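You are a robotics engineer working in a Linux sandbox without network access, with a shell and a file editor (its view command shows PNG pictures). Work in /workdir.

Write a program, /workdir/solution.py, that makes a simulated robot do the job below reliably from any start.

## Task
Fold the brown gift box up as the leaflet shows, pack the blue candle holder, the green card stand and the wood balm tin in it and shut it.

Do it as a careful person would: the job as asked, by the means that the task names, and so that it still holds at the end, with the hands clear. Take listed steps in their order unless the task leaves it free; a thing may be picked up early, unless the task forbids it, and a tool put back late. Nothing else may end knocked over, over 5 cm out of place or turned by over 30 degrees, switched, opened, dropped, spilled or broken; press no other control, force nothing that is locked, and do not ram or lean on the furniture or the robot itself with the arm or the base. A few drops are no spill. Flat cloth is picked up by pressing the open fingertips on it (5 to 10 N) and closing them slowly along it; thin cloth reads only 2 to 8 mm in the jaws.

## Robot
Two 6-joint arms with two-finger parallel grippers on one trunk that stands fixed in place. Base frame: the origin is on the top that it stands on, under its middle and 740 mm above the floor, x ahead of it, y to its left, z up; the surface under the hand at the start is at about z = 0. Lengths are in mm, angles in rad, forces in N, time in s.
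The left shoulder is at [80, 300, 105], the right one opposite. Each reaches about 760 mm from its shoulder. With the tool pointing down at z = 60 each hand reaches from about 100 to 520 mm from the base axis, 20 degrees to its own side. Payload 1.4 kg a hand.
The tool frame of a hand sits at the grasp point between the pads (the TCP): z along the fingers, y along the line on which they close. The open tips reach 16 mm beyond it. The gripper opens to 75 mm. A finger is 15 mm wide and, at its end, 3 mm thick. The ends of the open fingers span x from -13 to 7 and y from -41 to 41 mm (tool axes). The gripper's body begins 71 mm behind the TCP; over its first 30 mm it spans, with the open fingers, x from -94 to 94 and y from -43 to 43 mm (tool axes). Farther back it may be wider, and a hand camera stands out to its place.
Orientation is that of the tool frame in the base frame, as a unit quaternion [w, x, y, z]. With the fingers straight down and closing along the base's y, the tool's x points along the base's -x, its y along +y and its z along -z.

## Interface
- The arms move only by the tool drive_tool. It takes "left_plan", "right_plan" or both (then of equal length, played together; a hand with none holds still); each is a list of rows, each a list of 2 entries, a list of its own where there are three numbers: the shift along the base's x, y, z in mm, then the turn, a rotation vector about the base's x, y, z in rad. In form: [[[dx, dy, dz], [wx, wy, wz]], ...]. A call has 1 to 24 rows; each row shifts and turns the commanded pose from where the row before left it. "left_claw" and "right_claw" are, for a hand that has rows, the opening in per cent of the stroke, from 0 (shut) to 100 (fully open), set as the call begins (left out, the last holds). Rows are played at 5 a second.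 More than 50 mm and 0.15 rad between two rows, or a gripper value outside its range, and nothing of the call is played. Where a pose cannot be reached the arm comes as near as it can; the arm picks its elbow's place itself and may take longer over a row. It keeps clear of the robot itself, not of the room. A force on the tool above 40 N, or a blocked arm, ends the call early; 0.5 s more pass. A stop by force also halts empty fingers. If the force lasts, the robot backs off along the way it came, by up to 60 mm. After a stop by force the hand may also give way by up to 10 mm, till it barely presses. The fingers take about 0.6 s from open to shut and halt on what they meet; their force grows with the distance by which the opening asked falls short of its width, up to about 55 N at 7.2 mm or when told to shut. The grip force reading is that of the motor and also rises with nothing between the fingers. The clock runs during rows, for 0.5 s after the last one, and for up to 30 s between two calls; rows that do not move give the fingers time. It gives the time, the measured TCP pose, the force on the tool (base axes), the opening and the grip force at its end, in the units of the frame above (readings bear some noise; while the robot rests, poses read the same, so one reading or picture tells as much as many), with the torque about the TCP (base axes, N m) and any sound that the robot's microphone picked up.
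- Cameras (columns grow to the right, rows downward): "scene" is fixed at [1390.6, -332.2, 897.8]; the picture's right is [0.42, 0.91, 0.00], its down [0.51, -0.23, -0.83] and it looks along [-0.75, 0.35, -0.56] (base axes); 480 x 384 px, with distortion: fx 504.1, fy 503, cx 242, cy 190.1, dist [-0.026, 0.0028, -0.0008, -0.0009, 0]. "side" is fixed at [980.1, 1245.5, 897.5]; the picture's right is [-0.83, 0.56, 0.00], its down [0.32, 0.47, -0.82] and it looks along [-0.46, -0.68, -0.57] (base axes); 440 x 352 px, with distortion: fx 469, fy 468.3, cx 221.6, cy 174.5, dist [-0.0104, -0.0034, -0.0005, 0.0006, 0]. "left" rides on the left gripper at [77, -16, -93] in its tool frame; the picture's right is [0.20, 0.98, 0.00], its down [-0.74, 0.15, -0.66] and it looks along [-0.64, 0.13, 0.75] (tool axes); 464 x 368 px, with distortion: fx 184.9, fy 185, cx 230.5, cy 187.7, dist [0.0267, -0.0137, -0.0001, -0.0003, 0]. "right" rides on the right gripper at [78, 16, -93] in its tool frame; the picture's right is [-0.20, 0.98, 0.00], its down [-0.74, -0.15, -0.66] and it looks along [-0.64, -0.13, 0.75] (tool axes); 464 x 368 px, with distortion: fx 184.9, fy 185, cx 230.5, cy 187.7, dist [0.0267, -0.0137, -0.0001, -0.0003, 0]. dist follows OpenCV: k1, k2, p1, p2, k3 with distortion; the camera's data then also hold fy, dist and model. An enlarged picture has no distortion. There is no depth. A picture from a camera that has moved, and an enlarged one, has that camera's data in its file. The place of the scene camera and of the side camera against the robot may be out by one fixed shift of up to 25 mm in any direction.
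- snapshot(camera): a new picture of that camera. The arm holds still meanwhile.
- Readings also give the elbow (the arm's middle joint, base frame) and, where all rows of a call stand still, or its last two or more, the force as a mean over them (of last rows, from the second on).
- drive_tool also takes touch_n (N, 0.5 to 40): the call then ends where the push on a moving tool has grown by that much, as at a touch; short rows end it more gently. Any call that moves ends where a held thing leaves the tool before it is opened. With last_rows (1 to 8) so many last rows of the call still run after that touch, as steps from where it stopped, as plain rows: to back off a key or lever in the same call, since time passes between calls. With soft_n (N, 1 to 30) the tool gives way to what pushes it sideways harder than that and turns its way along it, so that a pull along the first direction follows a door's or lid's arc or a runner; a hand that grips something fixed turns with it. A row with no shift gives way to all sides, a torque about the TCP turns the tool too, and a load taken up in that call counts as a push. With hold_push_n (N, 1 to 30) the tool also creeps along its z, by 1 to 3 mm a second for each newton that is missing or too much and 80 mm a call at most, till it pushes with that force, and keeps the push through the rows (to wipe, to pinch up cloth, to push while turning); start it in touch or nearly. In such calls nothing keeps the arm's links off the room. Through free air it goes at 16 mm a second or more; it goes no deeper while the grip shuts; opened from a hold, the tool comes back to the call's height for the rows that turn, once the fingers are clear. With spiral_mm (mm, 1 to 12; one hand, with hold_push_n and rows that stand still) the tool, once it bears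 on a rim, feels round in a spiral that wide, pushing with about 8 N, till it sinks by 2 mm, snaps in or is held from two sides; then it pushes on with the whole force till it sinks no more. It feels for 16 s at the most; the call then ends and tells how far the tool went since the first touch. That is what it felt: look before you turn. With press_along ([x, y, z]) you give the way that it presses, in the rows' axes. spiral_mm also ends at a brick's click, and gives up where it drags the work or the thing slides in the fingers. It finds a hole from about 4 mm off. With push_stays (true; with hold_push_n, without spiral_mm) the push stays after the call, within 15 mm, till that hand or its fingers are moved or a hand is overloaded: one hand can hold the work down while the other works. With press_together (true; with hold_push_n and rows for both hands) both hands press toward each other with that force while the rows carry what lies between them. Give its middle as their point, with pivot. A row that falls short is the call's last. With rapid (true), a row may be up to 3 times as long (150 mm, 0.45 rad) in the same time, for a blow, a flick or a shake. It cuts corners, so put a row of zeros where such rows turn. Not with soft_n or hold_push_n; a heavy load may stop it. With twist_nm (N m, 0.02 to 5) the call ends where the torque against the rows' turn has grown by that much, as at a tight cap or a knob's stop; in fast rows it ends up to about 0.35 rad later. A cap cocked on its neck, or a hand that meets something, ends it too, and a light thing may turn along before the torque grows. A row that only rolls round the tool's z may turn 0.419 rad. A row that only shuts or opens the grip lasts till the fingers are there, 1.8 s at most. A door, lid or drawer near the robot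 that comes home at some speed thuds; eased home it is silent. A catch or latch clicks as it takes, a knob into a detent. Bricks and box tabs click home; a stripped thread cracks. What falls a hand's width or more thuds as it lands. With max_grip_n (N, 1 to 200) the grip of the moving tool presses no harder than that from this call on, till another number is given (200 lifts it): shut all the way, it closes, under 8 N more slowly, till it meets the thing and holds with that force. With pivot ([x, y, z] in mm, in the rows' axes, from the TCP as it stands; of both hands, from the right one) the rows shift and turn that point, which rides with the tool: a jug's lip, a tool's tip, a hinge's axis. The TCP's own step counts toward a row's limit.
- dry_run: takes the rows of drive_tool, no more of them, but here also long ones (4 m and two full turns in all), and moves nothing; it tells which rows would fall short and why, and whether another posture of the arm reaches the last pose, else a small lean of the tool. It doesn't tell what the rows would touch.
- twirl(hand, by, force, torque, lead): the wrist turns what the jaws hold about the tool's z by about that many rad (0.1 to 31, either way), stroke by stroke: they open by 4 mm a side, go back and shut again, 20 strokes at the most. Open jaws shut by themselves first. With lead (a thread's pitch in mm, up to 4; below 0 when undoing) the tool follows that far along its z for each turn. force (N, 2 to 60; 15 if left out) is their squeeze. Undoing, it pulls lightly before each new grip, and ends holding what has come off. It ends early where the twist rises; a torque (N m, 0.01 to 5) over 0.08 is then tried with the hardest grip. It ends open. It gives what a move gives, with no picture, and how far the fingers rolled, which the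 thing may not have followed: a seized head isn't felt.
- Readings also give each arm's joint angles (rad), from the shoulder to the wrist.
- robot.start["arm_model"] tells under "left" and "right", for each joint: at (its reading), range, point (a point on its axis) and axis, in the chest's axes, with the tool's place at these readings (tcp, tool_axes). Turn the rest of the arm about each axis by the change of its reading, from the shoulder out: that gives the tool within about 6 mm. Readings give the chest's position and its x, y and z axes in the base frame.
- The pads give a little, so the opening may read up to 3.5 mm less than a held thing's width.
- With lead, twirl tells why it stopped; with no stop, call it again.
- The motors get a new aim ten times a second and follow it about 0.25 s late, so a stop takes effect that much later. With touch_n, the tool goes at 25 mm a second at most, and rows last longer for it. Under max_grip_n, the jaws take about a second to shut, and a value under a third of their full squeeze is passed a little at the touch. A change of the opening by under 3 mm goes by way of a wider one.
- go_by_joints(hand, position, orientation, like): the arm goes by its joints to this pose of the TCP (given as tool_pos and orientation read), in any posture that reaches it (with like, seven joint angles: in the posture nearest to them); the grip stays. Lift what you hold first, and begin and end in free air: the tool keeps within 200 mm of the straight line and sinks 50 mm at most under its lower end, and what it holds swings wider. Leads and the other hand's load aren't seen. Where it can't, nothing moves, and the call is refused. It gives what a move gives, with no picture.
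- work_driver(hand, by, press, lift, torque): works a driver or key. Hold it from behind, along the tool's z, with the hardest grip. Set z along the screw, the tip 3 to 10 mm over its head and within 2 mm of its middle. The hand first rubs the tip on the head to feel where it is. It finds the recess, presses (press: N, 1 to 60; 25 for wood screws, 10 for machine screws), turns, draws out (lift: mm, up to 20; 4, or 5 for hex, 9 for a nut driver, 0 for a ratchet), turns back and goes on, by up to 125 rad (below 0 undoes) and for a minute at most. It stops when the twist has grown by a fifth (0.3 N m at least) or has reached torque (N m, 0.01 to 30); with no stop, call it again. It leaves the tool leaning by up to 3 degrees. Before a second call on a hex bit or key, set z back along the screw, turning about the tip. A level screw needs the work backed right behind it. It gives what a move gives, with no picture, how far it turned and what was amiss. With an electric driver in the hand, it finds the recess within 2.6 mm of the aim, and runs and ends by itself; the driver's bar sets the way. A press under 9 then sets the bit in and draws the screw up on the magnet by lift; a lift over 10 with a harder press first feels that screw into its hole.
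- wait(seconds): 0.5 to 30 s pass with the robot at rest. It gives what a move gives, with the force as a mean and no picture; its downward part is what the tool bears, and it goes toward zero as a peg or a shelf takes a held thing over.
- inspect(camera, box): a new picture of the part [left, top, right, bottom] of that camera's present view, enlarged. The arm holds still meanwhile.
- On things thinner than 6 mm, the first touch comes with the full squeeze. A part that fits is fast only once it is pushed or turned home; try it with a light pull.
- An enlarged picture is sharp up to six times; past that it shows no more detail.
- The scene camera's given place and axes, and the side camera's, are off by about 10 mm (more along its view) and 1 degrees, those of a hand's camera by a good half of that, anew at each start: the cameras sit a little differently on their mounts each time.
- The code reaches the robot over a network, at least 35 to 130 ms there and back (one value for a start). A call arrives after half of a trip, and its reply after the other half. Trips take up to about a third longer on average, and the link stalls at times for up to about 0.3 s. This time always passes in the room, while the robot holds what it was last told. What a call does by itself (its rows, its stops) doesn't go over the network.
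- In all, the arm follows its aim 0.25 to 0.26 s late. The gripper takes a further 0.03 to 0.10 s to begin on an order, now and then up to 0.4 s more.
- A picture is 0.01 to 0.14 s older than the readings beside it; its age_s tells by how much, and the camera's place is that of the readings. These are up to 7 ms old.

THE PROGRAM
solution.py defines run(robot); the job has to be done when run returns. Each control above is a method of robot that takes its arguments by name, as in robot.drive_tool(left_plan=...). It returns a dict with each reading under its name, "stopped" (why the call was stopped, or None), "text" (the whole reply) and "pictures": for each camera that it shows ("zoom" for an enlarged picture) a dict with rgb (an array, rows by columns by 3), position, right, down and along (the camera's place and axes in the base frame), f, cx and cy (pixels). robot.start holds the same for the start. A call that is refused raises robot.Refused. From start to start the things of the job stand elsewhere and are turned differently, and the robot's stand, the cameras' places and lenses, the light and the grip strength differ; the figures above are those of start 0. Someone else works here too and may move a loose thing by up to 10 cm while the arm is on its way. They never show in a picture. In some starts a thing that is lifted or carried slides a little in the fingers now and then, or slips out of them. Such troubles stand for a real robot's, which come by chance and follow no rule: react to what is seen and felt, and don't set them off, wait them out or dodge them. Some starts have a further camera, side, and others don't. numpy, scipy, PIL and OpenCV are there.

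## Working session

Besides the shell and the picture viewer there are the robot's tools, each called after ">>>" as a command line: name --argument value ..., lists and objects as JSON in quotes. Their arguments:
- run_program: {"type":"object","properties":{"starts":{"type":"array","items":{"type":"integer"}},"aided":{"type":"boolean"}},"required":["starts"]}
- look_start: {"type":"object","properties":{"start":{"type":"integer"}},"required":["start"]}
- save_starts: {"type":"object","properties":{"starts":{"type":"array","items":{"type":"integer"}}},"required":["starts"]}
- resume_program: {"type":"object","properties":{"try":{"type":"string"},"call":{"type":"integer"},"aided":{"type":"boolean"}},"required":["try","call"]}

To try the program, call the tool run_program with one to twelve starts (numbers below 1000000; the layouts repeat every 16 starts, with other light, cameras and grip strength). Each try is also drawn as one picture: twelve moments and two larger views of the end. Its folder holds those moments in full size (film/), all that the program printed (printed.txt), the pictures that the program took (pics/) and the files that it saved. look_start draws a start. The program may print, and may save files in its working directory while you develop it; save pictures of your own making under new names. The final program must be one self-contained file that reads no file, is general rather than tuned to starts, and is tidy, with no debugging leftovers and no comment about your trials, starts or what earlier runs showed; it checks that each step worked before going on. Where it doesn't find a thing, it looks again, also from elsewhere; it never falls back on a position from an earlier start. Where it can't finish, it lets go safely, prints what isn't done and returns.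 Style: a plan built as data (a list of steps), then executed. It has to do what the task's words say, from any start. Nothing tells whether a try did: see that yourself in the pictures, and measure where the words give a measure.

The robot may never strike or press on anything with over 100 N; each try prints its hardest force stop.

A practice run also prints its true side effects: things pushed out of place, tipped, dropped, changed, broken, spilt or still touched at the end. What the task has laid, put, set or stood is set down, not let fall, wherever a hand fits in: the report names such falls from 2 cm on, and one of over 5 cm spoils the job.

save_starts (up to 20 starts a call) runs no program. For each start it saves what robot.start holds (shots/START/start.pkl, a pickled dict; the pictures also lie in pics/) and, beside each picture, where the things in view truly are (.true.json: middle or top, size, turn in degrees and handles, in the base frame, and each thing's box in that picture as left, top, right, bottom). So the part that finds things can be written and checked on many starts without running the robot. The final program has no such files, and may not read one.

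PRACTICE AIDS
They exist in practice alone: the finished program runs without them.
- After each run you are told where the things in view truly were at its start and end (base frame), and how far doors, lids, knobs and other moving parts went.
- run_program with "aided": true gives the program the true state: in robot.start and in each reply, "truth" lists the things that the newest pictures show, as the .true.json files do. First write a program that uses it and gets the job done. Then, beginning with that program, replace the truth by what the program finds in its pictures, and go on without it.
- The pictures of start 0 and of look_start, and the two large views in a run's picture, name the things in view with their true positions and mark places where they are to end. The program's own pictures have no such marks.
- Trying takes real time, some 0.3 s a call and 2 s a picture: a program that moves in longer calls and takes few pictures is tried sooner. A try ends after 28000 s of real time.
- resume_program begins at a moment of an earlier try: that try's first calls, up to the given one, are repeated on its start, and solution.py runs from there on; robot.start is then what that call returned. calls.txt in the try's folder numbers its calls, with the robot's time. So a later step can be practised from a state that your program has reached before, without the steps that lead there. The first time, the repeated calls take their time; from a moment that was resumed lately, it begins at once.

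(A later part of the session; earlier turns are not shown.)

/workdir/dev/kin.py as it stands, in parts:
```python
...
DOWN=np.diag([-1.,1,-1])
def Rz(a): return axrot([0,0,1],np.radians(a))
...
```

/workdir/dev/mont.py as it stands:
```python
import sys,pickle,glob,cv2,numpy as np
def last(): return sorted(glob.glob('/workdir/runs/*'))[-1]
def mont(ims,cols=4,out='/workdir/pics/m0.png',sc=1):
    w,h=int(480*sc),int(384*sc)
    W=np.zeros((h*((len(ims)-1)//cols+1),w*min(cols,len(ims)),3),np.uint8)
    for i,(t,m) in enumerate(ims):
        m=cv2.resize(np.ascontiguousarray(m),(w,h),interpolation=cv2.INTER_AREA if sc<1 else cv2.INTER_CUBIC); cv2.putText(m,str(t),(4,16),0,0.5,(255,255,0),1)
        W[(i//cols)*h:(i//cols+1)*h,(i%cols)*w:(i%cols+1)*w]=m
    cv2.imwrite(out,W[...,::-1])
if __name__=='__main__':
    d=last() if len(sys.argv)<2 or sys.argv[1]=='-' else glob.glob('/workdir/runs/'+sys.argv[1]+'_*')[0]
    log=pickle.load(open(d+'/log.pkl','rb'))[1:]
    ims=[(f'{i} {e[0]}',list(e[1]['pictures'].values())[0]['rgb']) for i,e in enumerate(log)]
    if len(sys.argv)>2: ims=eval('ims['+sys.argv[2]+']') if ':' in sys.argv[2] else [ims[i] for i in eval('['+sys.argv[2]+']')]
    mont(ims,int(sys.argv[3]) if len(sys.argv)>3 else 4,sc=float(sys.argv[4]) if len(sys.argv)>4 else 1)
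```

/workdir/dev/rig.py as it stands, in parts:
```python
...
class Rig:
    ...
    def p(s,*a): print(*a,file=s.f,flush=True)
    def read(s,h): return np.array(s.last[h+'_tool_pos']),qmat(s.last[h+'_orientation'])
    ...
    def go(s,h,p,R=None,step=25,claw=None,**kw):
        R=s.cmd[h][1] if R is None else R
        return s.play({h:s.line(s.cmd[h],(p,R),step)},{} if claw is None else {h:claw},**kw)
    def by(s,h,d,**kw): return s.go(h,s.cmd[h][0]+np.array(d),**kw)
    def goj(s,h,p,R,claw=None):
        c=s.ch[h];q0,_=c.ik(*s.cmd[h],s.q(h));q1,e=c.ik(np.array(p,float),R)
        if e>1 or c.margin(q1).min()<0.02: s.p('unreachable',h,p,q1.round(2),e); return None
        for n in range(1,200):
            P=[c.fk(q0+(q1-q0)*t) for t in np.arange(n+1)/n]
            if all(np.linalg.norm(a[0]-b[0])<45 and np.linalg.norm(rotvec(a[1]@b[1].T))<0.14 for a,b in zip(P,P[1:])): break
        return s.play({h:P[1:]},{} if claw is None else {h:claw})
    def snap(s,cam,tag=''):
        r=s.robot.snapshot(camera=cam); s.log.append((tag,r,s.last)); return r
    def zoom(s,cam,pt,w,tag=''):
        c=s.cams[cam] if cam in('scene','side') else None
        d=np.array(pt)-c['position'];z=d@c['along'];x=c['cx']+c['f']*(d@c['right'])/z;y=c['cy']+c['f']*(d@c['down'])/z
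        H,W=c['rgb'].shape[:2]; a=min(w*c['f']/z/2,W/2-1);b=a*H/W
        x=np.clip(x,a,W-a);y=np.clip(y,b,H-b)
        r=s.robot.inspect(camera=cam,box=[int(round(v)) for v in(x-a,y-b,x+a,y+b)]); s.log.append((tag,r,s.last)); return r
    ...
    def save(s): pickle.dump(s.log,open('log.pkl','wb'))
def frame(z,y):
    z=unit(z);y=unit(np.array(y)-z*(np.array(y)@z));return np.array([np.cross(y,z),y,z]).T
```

View /workdir/pics/m0.png

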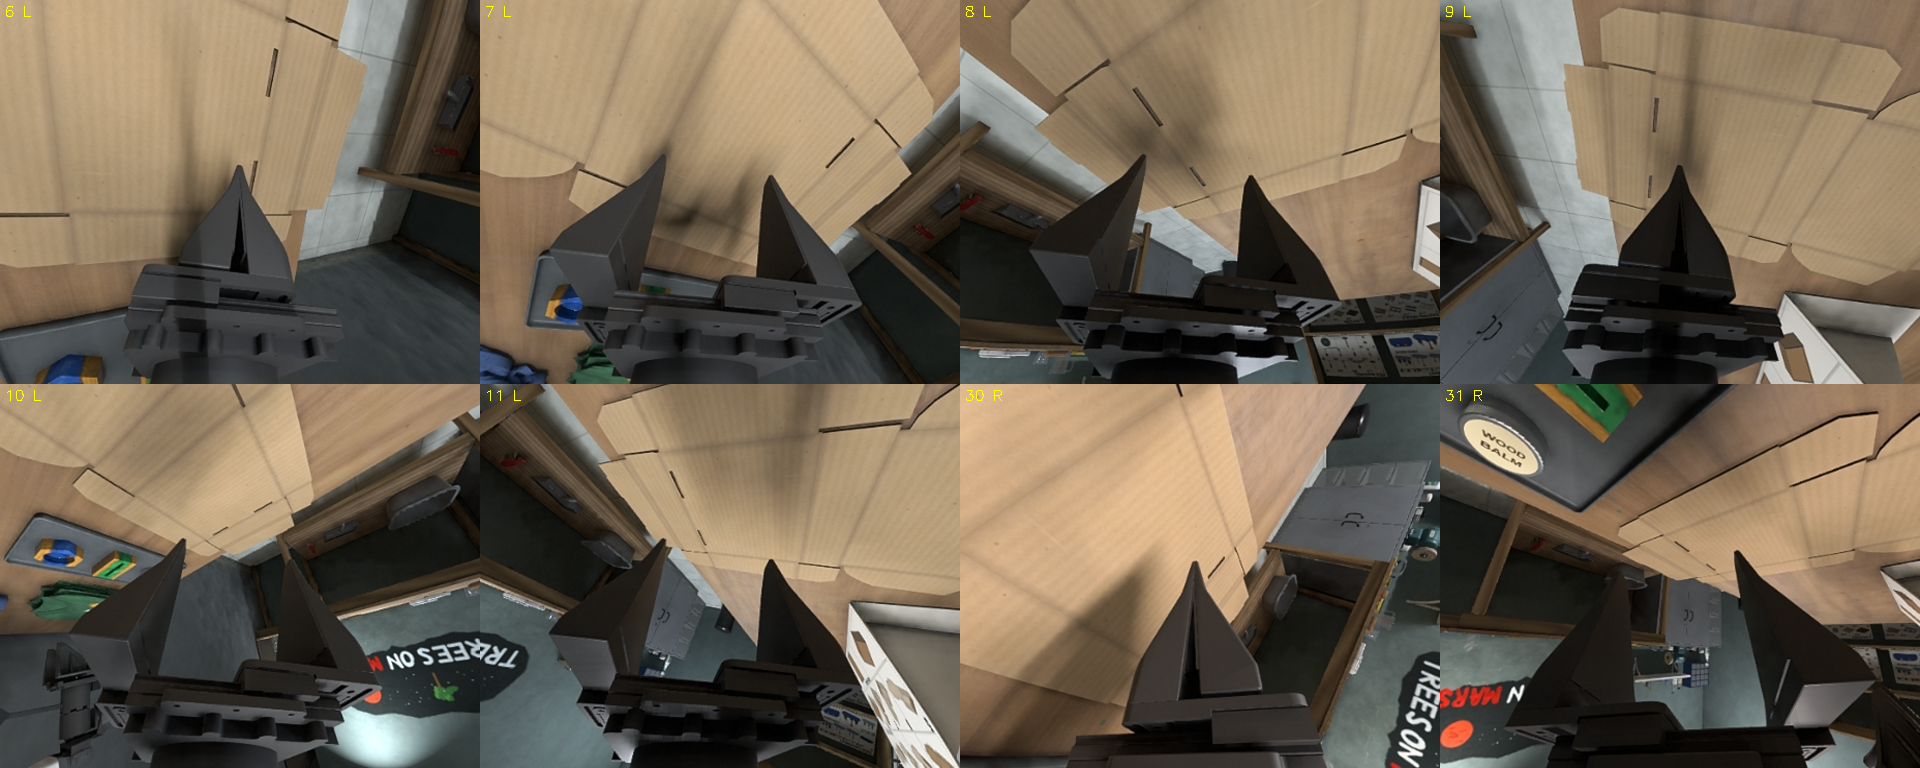

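```bash
cd /workdir; cat >> dev/rig.py <<'E'
SH={'right side':'sP','left side':'sM','front wall':'fw','wall top':'wt','inner wall':'iw','back wall':'bw','lid':'lid','lid flap':'lf','right front ear':'feP','left front ear':'feM','right back ear':'beP','left back ear':'beM','right lid wing':'wP','left lid wing':'wM'}
def angles(r): return {SH[t['name'][15:]]:t['now'] for t in r.get('truth',[]) if 'moves' in t and t['name'][15:] in SH}
def boxpose(r):
    for t in r.get('truth',[]):
        if t['name']=='brown gift box': return np.array(t['centre']),t['yaw']-90,t['tilt']
def st(g,tag,h=None):
    r=g.last; o=f"{tag} t={r['t']}"
    for k in ([h] if h else ['left','right']): o+=f" {k[0].upper()} {r[k+'_tool_pos']} F{r[k+'_contact_force']} o{r[k+'_opening']}"
    b=boxpose(r)
    g.p(o,'|',*( [b[0],b[1],b[2]] if b else []),' '.join(f'{k}={v:.0f}' for k,v in sorted(angles(r).items()) if abs(v)>0.5))
E
cat > solution.py <<'E'
import sys; sys.path.insert(0,'/workdir/dev')
from rig import *
def run(robot):
    g=Rig(robot); c,a,_=boxpose(robot.start); c[2]=0; B=Rz(a)
    W=lambda *p:c+B@np.array(p,float)
    g.go('left',W(0,45,40),B@DOWN,claw=0)
    g.go('left',W(0,45,5),step=5,touch_n=6); g.by('left',[0,0,-7]); st(g,'hold')
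    z=B@np.array([0,np.sin(.8),-np.cos(.8)]); R=frame(z,[0,0,1])
    tip=np.array([-2,-15,16.])
    g.goj('right',W(0,-160,80)-R@tip,R,claw=40); st(g,'R')
    g.go('right',W(0,-160,20)-R@tip)
    g.go('right',W(0,-160,-15)-R@tip,step=5,touch_n=4); st(g,'touch','right')
    g.p('tip',B.T@(g.read('right')[0]+R@tip-c))
    g.by('right',[0,0,-3]);g.snap('right')
    for i in range(12):
        g.by('right',B@[0,4,0]); st(g,'in','right')
        if i%3==2: g.snap('right'); g.zoom('scene',W(0,-130,0),200)
    for i in range(5):
        g.by('right',B@[0,1,4]); st(g,'up','right')
    g.snap('right'); g.zoom('scene',W(0,-130,0),200)
    g.save()
E
```

```text
(no output)
```

>>> run_program --starts '[16]' --aided true

```text
start 16: the program ran to its end; ended at 27 s after 35 calls; force stops 0; side effects: carton is still touched; picture: runs/006_start16/film.png
truly, at the start (base frame, mm): brown gift box middle [383.0, 250.0, 2.0], turned 94.0 degrees; blue candle holder middle [334.0, -29.0, 14.0], turned 89.0 degrees; brown gift box inside top [381.0, 250.0, 3.0], turned 94.0 degrees; green card stand middle [419.0, -31.0, 14.0], turned 89.0 degrees; wood balm tin middle [504.0, -33.0, 14.0], turned 89.0 degrees; folded green t-shirt middle [455.0, -245.0, 31.0], turned 91.0 degrees; folded green t-shirt middle [445.0, -249.0, 10.0], turned 89.0 degrees; brown gift box right side middle [375.0, 361.0, 2.0], turned to 0.0 degrees (shut 90.0, open 0.0); brown gift box front wall middle [489.0, 258.0, 2.0], turned to -0.0 degrees (shut 90.0, open 0.0); brown gift box right front ear middle [482.0, 368.0, 2.0], turned to -0.0 degrees (shut 90.0, open 0.0); brown gift box wall top middle [517.0, 260.0, 2.0], turned to -0.0 degrees (shut 90.0, open 0.0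); brown gift box back wall middle [277.0, 243.0, 2.0], turned to -0.0 degrees (shut 90.0, open 0.0); brown gift box right back ear middle [270.0, 353.0, 2.0], turned to 0.0 degrees (shut 90.0, open 0.0); brown gift box inner wall middle [544.0, 261.0, 2.0], turned to 0.0 degrees (shut 90.0, open 0.0); brown gift box left side middle [391.0, 139.0, 2.0], turned to 0.0 degrees (shut 90.0, open 0.0); blue t-shirt middle [208.0, -283.0, 31.0], its own corners (two of the hem, then the upper outer ends) [[285.0, -276.0, 1.0], [213.0, -286.0, 1.0], [157.0, -182.0, 1.0], [262.0, -358.0, 1.0]], the middle of its top edge [123.0, -259.0, 5.0], 20% lying open
truly, at the end (base frame, mm): brown gift box middle [381.0, 264.0, 2.0], turned 94.0 degrees; blue candle holder middle [334.0, -29.0, 14.0], turned 89.0 degrees; brown gift box inside top [379.0, 264.0, 3.0], turned 94.0 degrees; green card stand middle [419.0, -31.0, 14.0], turned 89.0 degrees; wood balm tin middle [504.0, -33.0, 14.0], turned 89.0 degrees; brown gift box left side middle [390.0, 153.0, 2.0], turned to -0.0 degrees (shut 90.0, open 0.0); brown gift box right side middle [372.0, 375.0, 2.0], turned to 0.1 degrees (shut 90.0, open 0.0); brown gift box left back ear middle [284.0, 145.0, 2.0], turned to 0.0 degrees (shut 90.0, open 0.0); brown gift box back wall middle [275.0, 256.0, 2.0], turned to 0.0 degrees (shut 90.0, open 0.0); brown gift box left front ear middle [497.0, 162.0, 2.0], turned to 0.0 degrees (shut 90.0, open 0.0); brown gift box front wall middle [487.0, 272.0, 2.0], turned to 0.0 degrees (shut 90.0, open 0.0); brown gift box right back ear middle [267.0, 366.0, 2.0], turned to 0.0 degrees (shut 90.0, open 0.0); brown gift box right front ear middle [479.0, 383.0, 2.0], turned to 0.0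 degrees (shut 90.0, open 0.0); brown gift box wall top middle [515.0, 274.0, 2.0], turned to 0.0 degrees (shut 90.0, open 0.0); brown gift box inner wall middle [542.0, 277.0, 2.0], turned to -0.0 degrees (shut 90.0, open 0.0); grey order tray middle [419.0, -31.0, 6.0], turned 89.0 degrees
truly, parts that move: brown gift box right side turns from 90 (shut) to 0 (open) degrees: 0 at the start, 0 to 0.1 on the way, 0.1 at the end; brown gift box front wall turns from 90 (shut) to 0 (open) degrees: -0 at the start, -0 to -0 on the way, 0 at the end; brown gift box right front ear turns from 90 (shut) to 0 (open) degrees: -0 at the start, -0 to -0 on the way, 0 at the end; brown gift box wall top turns from 90 (shut) to 0 (open) degrees: -0 at the start, -0 to -0 on the way, 0 at the end; brown gift box back wall turns from 90 (shut) to 0 (open) degrees: -0 at the start, -0 to -0 on the way, 0 at the end; brown gift box right back ear turns from 90 (shut) to 0 (open) degrees: 0 at the start, 0 to 0 on the way, 0 at the end; brown gift box inner wall turns from 90 (shut) to 0 (open) degrees: 0 at the start, 0 to 0 on the way, -0 at the end; brown gift box left side turns from 90 (shut) to 0 (open) degrees: 0 at the start, 0 to 0 on the way, -0 at the end
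```

```bash
cd /workdir; cat runs/006*/out.txt; python3 dev/mont.py - 3: 4 1
```

```text
  !! ["stopped in row 7 (left hand): the force on the tool changed by as much as was asked; the commanded pose now lies on the row's line, as far along as the tool got"]
hold t=4.3 L [377.7, 294.6, 17.7] F[2.4, -0.2, 16.5] o0.0 R [398.2, -297.3, 130.9] F[0.0, -0.2, -0.2] o75.1 | [383. 250.   2.] 4.0 0 
R t=7.0 L [377.7, 294.7, 17.7] F[2.5, 0.3, 15.4] o0.0 R [391.8, 90.2, 103.9] F[1.5, 0.6, -0.1] o29.7 | [383. 250.   2.] 4.0 0 
  !! ["stopped in row 7 (right hand): the force on the tool changed by as much as was asked; the commanded pose now lies on the row's line, as far along as the tool got"]
touch t=10.2 R [391.0, 90.0, 25.5] F[-1.0, -1.3, 0.3] o29.8 | [383. 250.   2.] 4.0 0 
tip [  -1.1805234  -159.14120302    3.59235129]
in t=11.9 R [390.7, 91.7, 24.4] F[-0.7, -5.0, 3.4] o29.8 | [383. 250.   2.] 4.0 0 
in t=12.8 R [391.1, 95.0, 24.5] F[-1.4, -5.0, 4.9] o29.8 | [383. 250.   2.] 4.0 0 
in t=13.6 R [391.1, 98.6, 24.6] F[-2.0, -4.4, 0.9] o29.8 | [383. 250.   2.] 4.0 0 
in t=14.7 R [391.2, 103.1, 24.7] F[-2.7, -5.4, 4.7] o29.8 | [383. 250.   2.] 4.0 0 
in t=15.5 R [391.3, 107.1, 24.5] F[-2.1, -4.9, 4.2] o29.8 | [383. 250.   2.] 4.0 0 
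in t=16.3 R [391.1, 110.4, 24.6] F[-1.1, -6.5, 6.3] o29.8 | [383. 250.   2.] 4.0 0 
in t=17.4 R [391.2, 115.6, 24.7] F[-0.1, -4.3, 2.7] o29.8 | [383. 250.   2.] 4.0 0 
in t=18.3 R [390.9, 118.7, 24.8] F[-1.8, -5.3, 4.0] o29.8 | [383. 250.   2.] 4.0 0 
in t=19.1 R [390.6, 120.6, 24.9] F[-1.3, -7.4, 5.0] o29.6 | [383. 251.   2.] 4.0 0 
in t=20.3 R [390.2, 123.4, 24.8] F[-0.4, -6.7, 4.6] o29.6 | [382. 254.   2.] 4.0 0 
in t=21.1 R [389.9, 127.6, 24.9] F[-1.2, -9.0, 6.8] o29.6 | [382. 258.   2.] 4.0 0 
in t=21.9 R [390.2, 131.0, 24.8] F[-1.3, -10.4, 6.3] o29.6 | [382. 261.   2.] 5.0 0 
up t=23.0 R [390.0, 132.0, 25.5] F[-1.8, -7.3, 3.8] o29.7 | [381. 262.   2.] 5.0 0 
up t=23.9 R [388.6, 133.0, 26.4] F[-1.8, -6.1, 1.5] o29.7 | [381. 264.   2.] 4.0 0 
up t=24.7 R [388.6, 135.1, 29.4] F[-1.0, -2.9, -0.5] o29.6 | [381. 264.   2.] 4.0 0 
up t=25.6 R [389.5, 140.3, 34.7] F[-0.1, 0.5, -1.4] o29.6 | [381. 264.   2.] 4.0 0 
up t=26.4 R [390.1, 141.5, 37.7] F[-1.7, -0.6, -0.7] o29.6 | [381. 264.   2.] 4.0 0 
```

View /workdir/pics/m0.png

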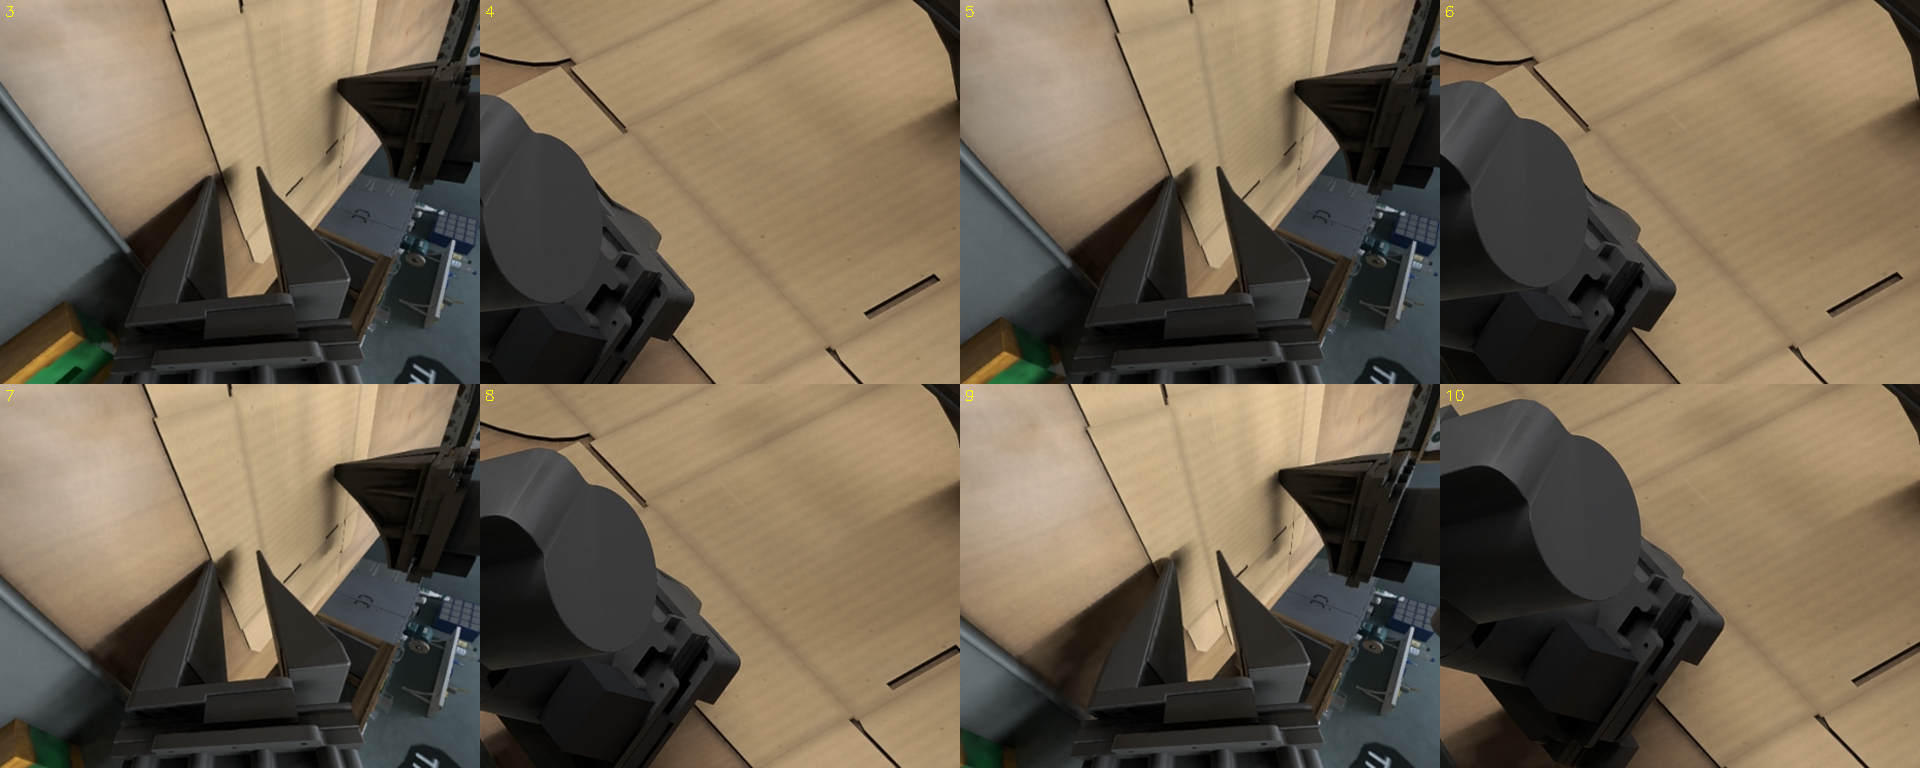

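```bash
cd /workdir; cat > solution.py <<'E'
import sys; sys.path.insert(0,'/workdir/dev')
from rig import *
def run(robot):
    g=Rig(robot); c,a,_=boxpose(robot.start); c[2]=0; B=Rz(a)
    W=lambda *p:c+B@np.array(p,float)
    g.go('left',W(0,30,40),B@DOWN,claw=100)
    g.go('left',W(0,30,5),step=5,touch_n=6); g.by('left',[0,0,-9]); st(g,'hold')
    tip=np.array([-2,15,16.])
    for t in (12,28,60):
        t=np.radians(t)
        z=B@np.array([0,np.sin(t),-np.cos(t)]); R=frame(z,B@[0,1,0])
        tip=np.array([-2,-15,16.])
        g.goj('right',W(0,-150,40)-R@tip,R,claw=40); st(g,f'R {t}')
        g.go('right',W(0,-150,-15)-R@tip,step=5,touch_n=4); st(g,'touch','right')
        g.p('tip',B.T@(g.read('right')[0]+R@tip-c))
        g.by('right',[0,0,-2]);g.by('right',B@[0,12,0],step=4)
        for i in range(5):
            g.by('right',B@[0,5,0]); st(g,'in')
        g.log.append(('z',robot.inspect(camera='right',box=[160,130,260,210])))
        for i in range(5):
            g.by('right',B@[0,1,4]); st(g,'up')
            if i==1: g.log.append(('z',robot.inspect(camera='right',box=[160,130,260,210])))
        g.log.append(('z',robot.inspect(camera='right',box=[160,130,260,210])));g.snap('right')
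        g.by('right',B@[0,-40,10])
    g.save()
E
```

```text
(no output)
```

>>> run_program --starts '[1]' --aided true

```text
start 1: the program ran to its end; ended at 48 s after 60 calls; force stops 0; side effects: carton is still touched; picture: runs/007_start1/film.png
truly, at the start (base frame, mm): brown gift box middle [344.0, 231.0, 2.0], turned 86.0 degrees; blue candle holder middle [379.0, -5.0, 14.0], turned -91.0 degrees; brown gift box inside top [342.0, 231.0, 3.0], turned 86.0 degrees; green card stand middle [294.0, -4.0, 14.0], turned -91.0 degrees; wood balm tin middle [209.0, -3.0, 14.0], turned -91.0 degrees; folded green t-shirt middle [455.0, -245.0, 31.0], turned 91.0 degrees; folded green t-shirt middle [445.0, -249.0, 10.0], turned 89.0 degrees; brown gift box right side middle [350.0, 342.0, 2.0], turned to 0.0 degrees (shut 90.0, open 0.0); brown gift box right front ear middle [458.0, 335.0, 2.0], turned to -0.0 degrees (shut 90.0, open 0.0); brown gift box front wall middle [450.0, 225.0, 2.0], turned to -0.0 degrees (shut 90.0, open 0.0); brown gift box wall top middle [477.0, 223.0, 2.0], turned to -0.0 degrees (shut 90.0, open 0.0); brown gift box inner wall middle [505.0, 221.0, 2.0], turned to 0.0 degrees (shut 90.0, open 0.0); brown gift box right back ear middle [245.0, 348.0, 2.0], turned to 0.0 degrees (shut 90.0, open 0.0); brown gift box back wall middle [238.0, 238.0, 2.0], turned to -0.0 degrees (shut 90.0, open 0.0); blue t-shirt middle [208.0, -283.0, 31.0], its own corners (two of the hem, then the upper outer ends) [[285.0, -276.0, 1.0], [213.0, -286.0, 1.0], [157.0, -182.0, 1.0], [262.0, -358.0, 1.0]], the middle of its top edge [123.0, -259.0, 5.0], 20% lying open; brown gift box left side middle [337.0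, 120.0, 2.0], turned to 0.0 degrees (shut 90.0, open 0.0)
truly, at the end (base frame, mm): brown gift box middle [343.0, 239.0, 2.0], turned 88.0 degrees; blue candle holder middle [383.0, 65.0, 14.0], turned -93.0 degrees; brown gift box inside top [341.0, 239.0, 3.0], turned 88.0 degrees; green card stand middle [293.0, 31.0, 14.0], turned -92.0 degrees; wood balm tin middle [208.0, 34.0, 14.0], turned -92.0 degrees; grey order tray middle [293.0, 30.0, 6.0], turned -92.0 degrees; brown gift box right side middle [347.0, 350.0, 2.0], turned to 0.0 degrees (shut 90.0, open 0.0); brown gift box left side middle [338.0, 128.0, 2.0], turned to 0.1 degrees (shut 90.0, open 0.0); brown gift box front wall middle [449.0, 235.0, 2.0], turned to 0.0 degrees (shut 90.0, open 0.0); brown gift box back wall middle [236.0, 243.0, 2.0], turned to 0.0 degrees (shut 90.0, open 0.0); brown gift box wall top middle [477.0, 234.0, 2.0], turned to -0.0 degrees (shut 90.0, open 0.0); brown gift box left back ear middle [233.0, 132.0, 2.0], turned to 0.0 degrees (shut 90.0, open 0.0); brown gift box right front ear middle [454.0, 346.0, 2.0], turned to -0.0 degrees (shut 90.0, open 0.0); brown gift box right back ear middle [241.0, 354.0, 2.0], turned to 0.0 degrees (shut 90.0, open 0.0); brown gift box left front ear middle [446.0, 124.0, 2.0], turned to 0.0 degrees (shut 90.0, open 0.0); brown gift box inner wall middle [504.0, 233.0, 2.0], turned to -0.0 degrees (shut 90.0, open 0.0)
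truly, parts that move: brown gift box right side turns from 90 (shut) to 0 (open) degrees: 0 at the start, 0 to 0.1 on the way, 0 at the end; brown gift box right front ear turns from 90 (shut) to 0 (open) degrees: -0 at the start, -0 to -0 on the way, -0 at the end; brown gift box front wall turns from 90 (shut) to 0 (open) degrees: -0 at the start, -0 to -0 on the way, 0 at the end; brown gift box wall top turns from 90 (shut) to 0 (open) degrees: -0 at the start, -0 to -0 on the way, -0 at the end; brown gift box inner wall turns from 90 (shut) to 0 (open) degrees: 0 at the start, 0 to 0 on the way, -0 at the end; brown gift box right back ear turns from 90 (shut) to 0 (open) degrees: 0 at the start, 0 to 0.1 on the way, 0 at the end; brown gift box back wall turns from 90 (shut) to 0 (open) degrees: -0 at the start, -0 to 0.1 on the way, 0 at the end; brown gift box left side turns from 90 (shut) to 0 (open) degrees: 0 at the start, 0 to 0.1 on the way, 0.1 at the end
```

```bash
cd /workdir; grep -v '!!' runs/007*/out.txt; python3 dev/mont.py - 0: 4 .8
```

```text
hold t=4.3 L [344.7, 261.6, 17.0] F[2.7, -1.2, 23.1] o74.8 R [398.8, -297.5, 131.3] F[0.6, -0.3, 0.1] o75.2 | [344. 231.   2.] -4.0 0 
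R 0.20943951023931956 t=7.2 L [344.7, 261.7, 17.0] F[3.1, -0.4, 22.8] o74.8 R [332.1, 90.4, 59.7] F[-3.1, -4.0, -0.5] o30.6 | [344. 231.   2.] -4.0 0 
touch t=9.2 R [330.8, 92.1, 33.8] F[-1.7, -1.3, -0.5] o30.6 | [344. 231.   2.] -4.0 0 
tip [  -1.47867126 -150.82805899   15.03096303]
in t=11.9 L [345.3, 261.9, 18.4] F[0.1, -0.1, 4.0] o74.8 R [331.3, 106.2, 32.9] F[-2.8, -5.7, 1.5] o30.4 | [344. 231.   2.] -4.0 0 
in t=12.7 L [345.3, 261.9, 18.4] F[0.4, -0.1, 4.2] o74.8 R [331.6, 111.1, 33.2] F[-2.5, -4.2, 0.4] o30.4 | [344. 231.   2.] -4.0 0 
in t=13.4 L [345.3, 261.9, 18.4] F[-0.2, 0.0, 4.4] o74.8 R [331.1, 112.2, 32.9] F[-2.4, -6.5, 3.0] o30.6 | [344. 231.   2.] -4.0 0 
in t=14.2 L [345.3, 261.9, 18.4] F[0.4, -0.7, 3.7] o74.8 R [331.6, 117.2, 33.0] F[-3.0, -4.8, 2.8] o30.6 | [344. 231.   2.] -4.0 0 
in t=14.9 L [345.3, 261.9, 18.4] F[-0.5, -0.5, 5.2] o74.8 R [334.5, 127.4, 31.6] F[-3.5, -3.5, -0.7] o30.4 | [344. 231.   2.] -4.0 0 
up t=15.8 L [345.3, 261.9, 18.4] F[-0.4, 1.3, 4.2] o74.8 R [336.5, 130.2, 35.5] F[-3.9, -5.5, -1.1] o30.4 | [344. 231.   2.] -4.0 0 
up t=16.5 L [345.3, 261.9, 18.4] F[0.1, 0.1, 4.9] o74.8 R [337.0, 130.8, 39.7] F[-2.3, -3.7, -1.9] o30.4 | [344. 231.   2.] -4.0 0 
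up t=17.4 L [345.3, 261.9, 18.4] F[1.1, -0.5, 4.8] o74.8 R [336.4, 132.7, 43.4] F[-0.8, -0.4, 0.3] o30.4 | [344. 231.   2.] -4.0 0 
up t=18.2 L [345.3, 261.9, 18.4] F[1.2, 0.8, 4.1] o74.8 R [336.3, 133.6, 47.1] F[-3.0, -4.8, -1.8] o30.4 | [344. 231.   2.] -4.0 0 
up t=19.0 L [345.3, 261.9, 18.4] F[0.3, -0.5, 4.9] o74.8 R [336.4, 134.4, 51.3] F[-4.2, -4.7, -0.4] o30.4 | [344. 231.   2.] -4.0 0 
R 0.4886921905584123 t=21.3 L [345.3, 261.9, 18.4] F[-0.2, 0.6, 5.2] o74.9 R [334.2, 88.1, 58.6] F[2.4, 2.6, 0.5] o30.4 | [344. 231.   2.] -4.0 0 
touch t=23.6 R [332.9, 88.5, 29.2] F[-1.8, -1.8, -0.5] o30.4 | [344. 231.   2.] -4.0 0 
tip [   0.86733655 -148.65984291    8.03076507]
in t=26.3 L [345.2, 262.1, 18.7] F[1.1, 0.8, 0.6] o74.9 R [333.4, 103.5, 28.5] F[-2.2, -2.9, 2.0] o30.4 | [343. 232.   2.] -3.0 0 
in t=27.1 L [345.2, 262.2, 18.7] F[-0.4, 0.9, 0.6] o74.9 R [333.6, 107.4, 28.4] F[-2.0, -4.1, 3.2] o30.4 | [343. 233.   2.] -3.0 0 
in t=27.8 L [345.1, 262.2, 18.8] F[0.0, 0.9, -0.1] o74.9 R [333.9, 113.6, 28.6] F[-2.3, -4.5, 2.4] o30.4 | [343. 234.   2.] -3.0 0 
in t=28.6 L [345.0, 262.3, 18.7] F[1.3, -0.5, 0.7] o74.9 R [333.8, 116.7, 28.3] F[-1.1, -5.9, 3.9] o30.4 | [343. 235.   2.] -2.0 0 
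in t=29.3 L [345.1, 262.5, 18.8] F[1.0, 0.3, 0.7] o74.8 R [333.4, 119.3, 28.3] F[-2.4, -7.1, 5.3] o30.6 | [343. 238.   2.] -2.0 0 
up t=30.1 L [345.1, 262.4, 18.8] F[0.5, 0.1, 0.1] o74.8 R [333.8, 119.7, 29.0] F[-2.7, -5.2, 0.1] o30.7 | [343. 238.   2.] -2.0 0 
up t=30.9 L [345.1, 262.5, 18.8] F[-0.5, 0.2, 1.5] o74.9 R [333.8, 120.1, 30.7] F[-1.9, -5.0, -0.6] o30.7 | [343. 238.   2.] -2.0 0 
up t=31.7 L [345.1, 262.4, 18.8] F[0.4, 0.9, 0.2] o74.8 R [334.3, 120.9, 34.5] F[-0.8, -2.0, -0.3] o30.5 | [343. 239.   2.] -2.0 0 
up t=32.5 L [345.1, 262.5, 18.8] F[-0.1, -0.1, 0.4] o74.9 R [336.1, 125.7, 40.1] F[-1.7, -1.0, 0.1] o30.5 | [343. 239.   2.] -2.0 0 
up t=33.2 L [345.1, 262.5, 18.8] F[0.5, 0.6, 1.2] o74.9 R [338.7, 128.7, 45.2] F[-0.8, -2.0, -0.5] o30.5 | [343. 239.   2.] -2.0 0 
R 1.0471975511965976 t=35.9 L [345.1, 262.4, 18.8] F[0.6, 0.8, 1.5] o74.8 R [332.4, 75.4, 59.0] F[1.8, 1.5, -1.0] o30.5 | [343. 239.   2.] -2.0 0 
touch t=37.6 R [331.4, 75.5, 43.1] F[-0.7, 0.6, 0.8] o30.4 | [343. 239.   2.] -2.0 0 
tip [   0.27782463 -149.64373492   22.10961894]
in t=40.3 L [345.1, 262.7, 18.8] F[1.0, -0.6, 0.7] o74.9 R [331.9, 91.6, 43.0] F[-2.0, -2.1, 1.6] o30.4 | [343. 239.   2.] -2.0 0 
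in t=41.0 L [345.1, 262.7, 18.8] F[0.7, 0.0, 0.6] o74.9 R [332.2, 96.3, 43.2] F[-2.1, -1.2, 2.2] o30.4 | [343. 239.   2.] -2.0 0 
in t=41.8 L [345.1, 262.7, 18.8] F[1.8, -0.4, 1.1] o74.9 R [332.7, 101.2, 43.2] F[-1.4, -2.4, 2.2] o30.4 | [343. 239.   2.] -2.0 0 
in t=42.5 L [345.1, 262.7, 18.8] F[1.4, 0.5, 0.1] o74.9 R [333.5, 107.1, 43.6] F[-2.2, -2.3, 1.8] o30.5 | [343. 239.   2.] -2.0 0 
in t=43.3 L [345.0, 262.7, 18.8] F[0.7, -0.2, 0.5] o74.9 R [333.9, 112.2, 43.7] F[-0.8, -1.3, 2.7] o30.4 | [343. 239.   2.] -2.0 0 
up t=44.1 L [345.0, 262.7, 18.8] F[0.5, 0.9, 0.3] o74.9 R [334.0, 113.0, 44.5] F[-0.3, -0.7, -0.6] o30.5 | [343. 239.   2.] -2.0 0 
up t=44.9 L [345.0, 262.7, 18.8] F[1.2, -1.2, 1.4] o74.9 R [333.8, 113.5, 46.7] F[-0.7, 0.7, -1.4] o30.5 | [343. 239.   2.] -2.0 0 
up t=45.7 L [345.0, 262.7, 18.8] F[0.6, 1.3, 1.1] o74.9 R [333.6, 114.7, 50.7] F[0.2, 0.5, -1.4] o30.5 | [343. 239.   2.] -2.0 0 
up t=46.5 L [345.0, 262.7, 18.8] F[0.3, -1.1, 0.7] o74.9 R [333.5, 115.6, 54.4] F[0.7, -0.7, -1.8] o30.5 | [343. 239.   2.] -2.0 0 
up t=47.2 L [345.0, 262.7, 18.8] F[0.5, 0.3, 1.7] o74.9 R [333.6, 116.8, 58.6] F[0.1, -0.1, -1.3] o30.5 | [343. 239.   2.] -2.0 0 
```

View /workdir/pics/m0.png

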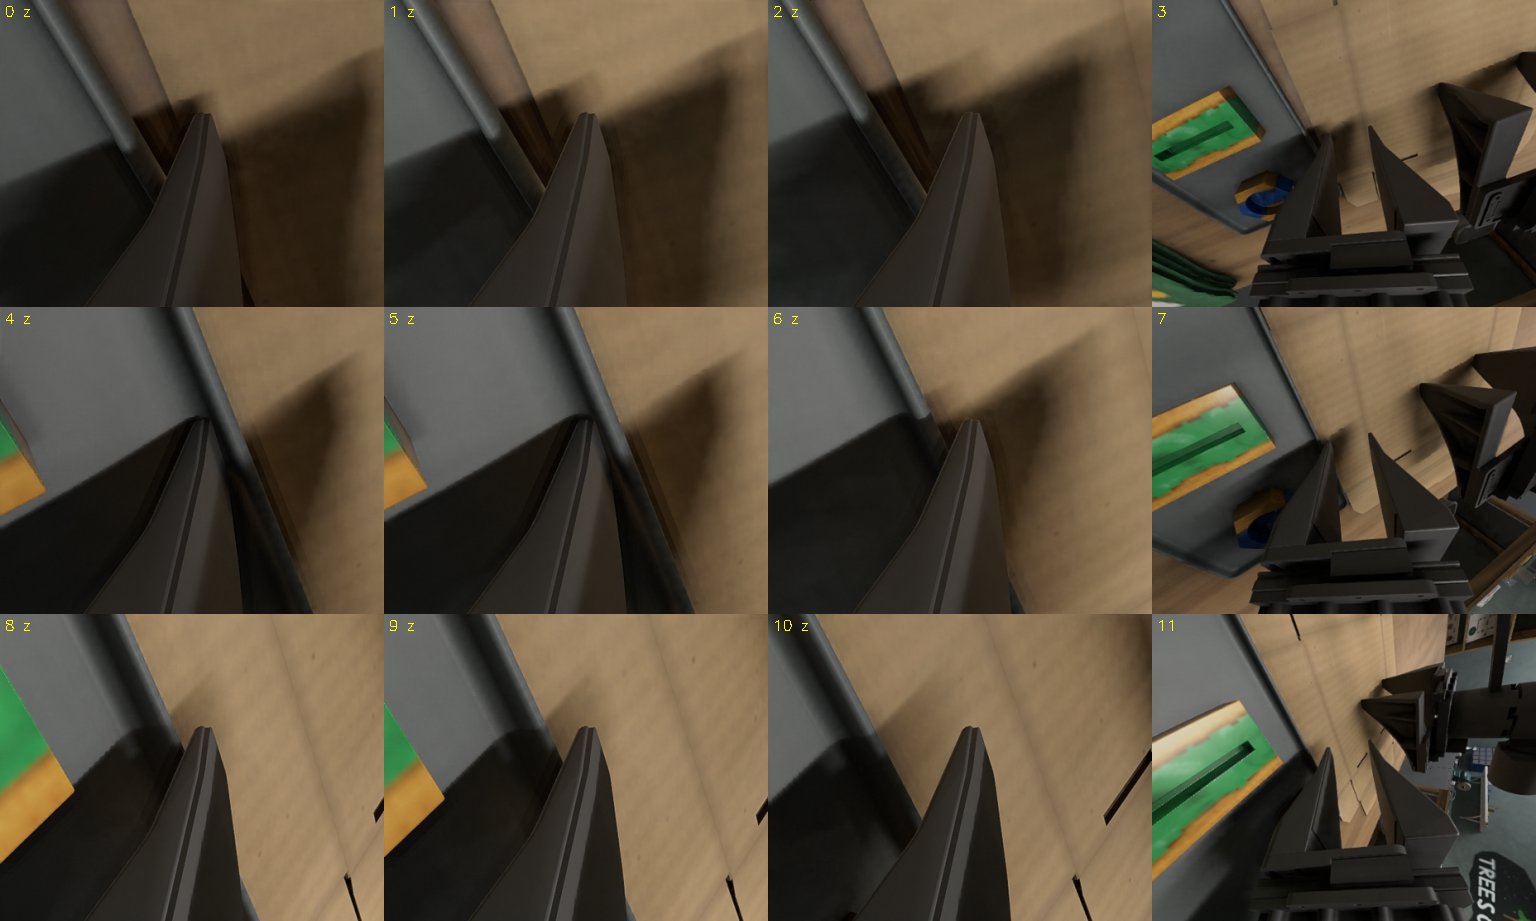

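```bash
cd /workdir
cat > solution.py <<'E'
import sys; sys.path.insert(0,'/workdir/dev')
from rig import *
def run(robot):
    g=Rig(robot); c,a,_=boxpose(robot.start); c[2]=0; B=Rz(a)
    W=lambda *p:c+B@np.array(p,float)
    g.go('left',W(0,30,40),B@DOWN,claw=100)
    g.go('left',W(0,30,5),step=5,touch_n=6); zl=g.cmd['left'][0][2]
    for t in (12,28,45,62):
        t=np.radians(t); c,a,_=boxpose(g.last); c[2]=0; B=Rz(a)
        z=B@np.array([0,np.sin(t),-np.cos(t)]); R=frame(z,B@[0,1,0])
        tip=np.array([-2,-15,16.])
        g.goj('right',W(0,-150,40)-R@tip,R,claw=40)
        g.go('right',W(0,-150,-15)-R@tip,step=5,touch_n=4)
        g.p('tip',t,B.T@(g.read('right')[0]+R@tip-c))
        g.by('left',[0,0,zl-9-g.cmd['left'][0][2]])
        g.by('right',[0,0,-2]);g.by('right',B@[0,16,0],step=4)
        for i in range(3):
            g.by('right',B@[0,7,0]); st(g,'in')
        g.log.append(('z',robot.inspect(camera='right',box=[160,130,260,210])))
        for i in range(4):
            g.by('right',B@[0,1,5]); st(g,'up')
            if i==1: g.log.append(('z',robot.inspect(camera='right',box=[160,130,260,210])))
        g.log.append(('z',robot.inspect(camera='right',box=[160,130,260,210])));g.snap('right')
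        g.by('right',B@[0,-40,0]); st(g,'off')
    g.save()
E
```

```text
(no output)
```

>>> run_program --starts '[9]' --aided true

```text
start 9: the program ran to its end; ended at 56 s after 69 calls; force stops 0; side effects: none; picture: runs/008_start9/film.png
truly, at the start (base frame, mm): brown gift box middle [350.0, 282.0, 2.0], turned 101.0 degrees; blue candle holder middle [333.0, -25.0, 14.0], turned 96.0 degrees; brown gift box inside top [349.0, 282.0, 3.0], turned 101.0 degrees; green card stand middle [417.0, -16.0, 14.0], turned 96.0 degrees; wood balm tin middle [502.0, -8.0, 14.0], turned 96.0 degrees; folded green t-shirt middle [455.0, -245.0, 31.0], turned 91.0 degrees; brown gift box front wall middle [455.0, 302.0, 2.0], turned to -0.0 degrees (shut 90.0, open 0.0); folded green t-shirt middle [445.0, -249.0, 10.0], turned 89.0 degrees; brown gift box wall top middle [482.0, 307.0, 2.0], turned to -0.0 degrees (shut 90.0, open 0.0); brown gift box inner wall middle [509.0, 312.0, 2.0], turned to 0.0 degrees (shut 90.0, open 0.0); brown gift box right side middle [330.0, 391.0, 2.0], turned to 0.0 degrees (shut 90.0, open 0.0); brown gift box right front ear middle [435.0, 411.0, 2.0], turned to -0.0 degrees (shut 90.0, open 0.0); brown gift box left side middle [371.0, 173.0, 2.0], turned to 0.0 degrees (shut 90.0, open 0.0); brown gift box left front ear middle [476.0, 193.0, 2.0], turned to -0.0 degrees (shut 90.0, open 0.0); brown gift box back wall middle [246.0, 262.0, 2.0], turned to -0.0 degrees (shut 90.0, open 0.0); blue t-shirt middle [208.0, -283.0, 31.0], its own corners (two of the hem, then the upper outer ends) [[285.0, -276.0, 1.0], [213.0, -286.0, 1.0], [157.0, -182.0, 1.0], [262.0, -358.0, 1.0]], the middle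 of its top edge [123.0, -259.0, 5.0], 20% lying open
truly, at the end (base frame, mm): brown gift box middle [340.0, 323.0, 2.0], turned 101.0 degrees; blue candle holder middle [333.0, -25.0, 14.0], turned 96.0 degrees; brown gift box inside top [339.0, 323.0, 3.0], turned 101.0 degrees; green card stand middle [417.0, -16.0, 14.0], turned 96.0 degrees; wood balm tin middle [502.0, -8.0, 14.0], turned 96.0 degrees; brown gift box left side middle [362.0, 214.0, 2.0], turned to 1.1 degrees (shut 90.0, open 0.0); brown gift box front wall middle [444.0, 344.0, 2.0], turned to 0.0 degrees (shut 90.0, open 0.0); brown gift box back wall middle [236.0, 302.0, 2.0], turned to -0.0 degrees (shut 90.0, open 0.0); brown gift box right side middle [318.0, 432.0, 2.0], turned to 0.5 degrees (shut 90.0, open 0.0); brown gift box left back ear middle [259.0, 194.0, 2.0], turned to 0.0 degrees (shut 90.0, open 0.0); brown gift box left front ear middle [468.0, 236.0, 2.0], turned to 0.0 degrees (shut 90.0, open 0.0); brown gift box wall top middle [472.0, 350.0, 2.0], turned to 0.0 degrees (shut 90.0, open 0.0); brown gift box right back ear middle [215.0, 411.0, 2.0], turned to 0.0 degrees (shut 90.0, open 0.0); brown gift box right front ear middle [424.0, 453.0, 2.0], turned to 0.0 degrees (shut 90.0, open 0.0); brown gift box inner wall middle [499.0, 355.0, 2.0], turned to -0.0 degrees (shut 90.0, open 0.0); grey order tray middle [417.0, -16.0, 6.0], turned 96.0 degrees
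truly, parts that move: brown gift box front wall turns from 90 (shut) to 0 (open) degrees: -0 at the start, -0 to -0 on the way, 0 at the end; brown gift box wall top turns from 90 (shut) to 0 (open) degrees: -0 at the start, -0 to -0 on the way, 0 at the end; brown gift box inner wall turns from 90 (shut) to 0 (open) degrees: 0 at the start, 0 to 0 on the way, -0 at the end; brown gift box right side turns from 90 (shut) to 0 (open) degrees: 0 at the start, 0 to 0.6 on the way, 0.5 at the end; brown gift box right front ear turns from 90 (shut) to 0 (open) degrees: -0 at the start, -0 to -0 on the way, 0 at the end; brown gift box left side turns from 90 (shut) to 0 (open) degrees: 0 at the start, 0 to 1.8 on the way, 1.1 at the end; brown gift box left front ear turns from 90 (shut) to 0 (open) degrees: -0 at the start, -0 to -0 on the way, 0 at the end; brown gift box back wall turns from 90 (shut) to 0 (open) degrees: -0 at the start, -0 to -0 on the way, -0 at the end
```

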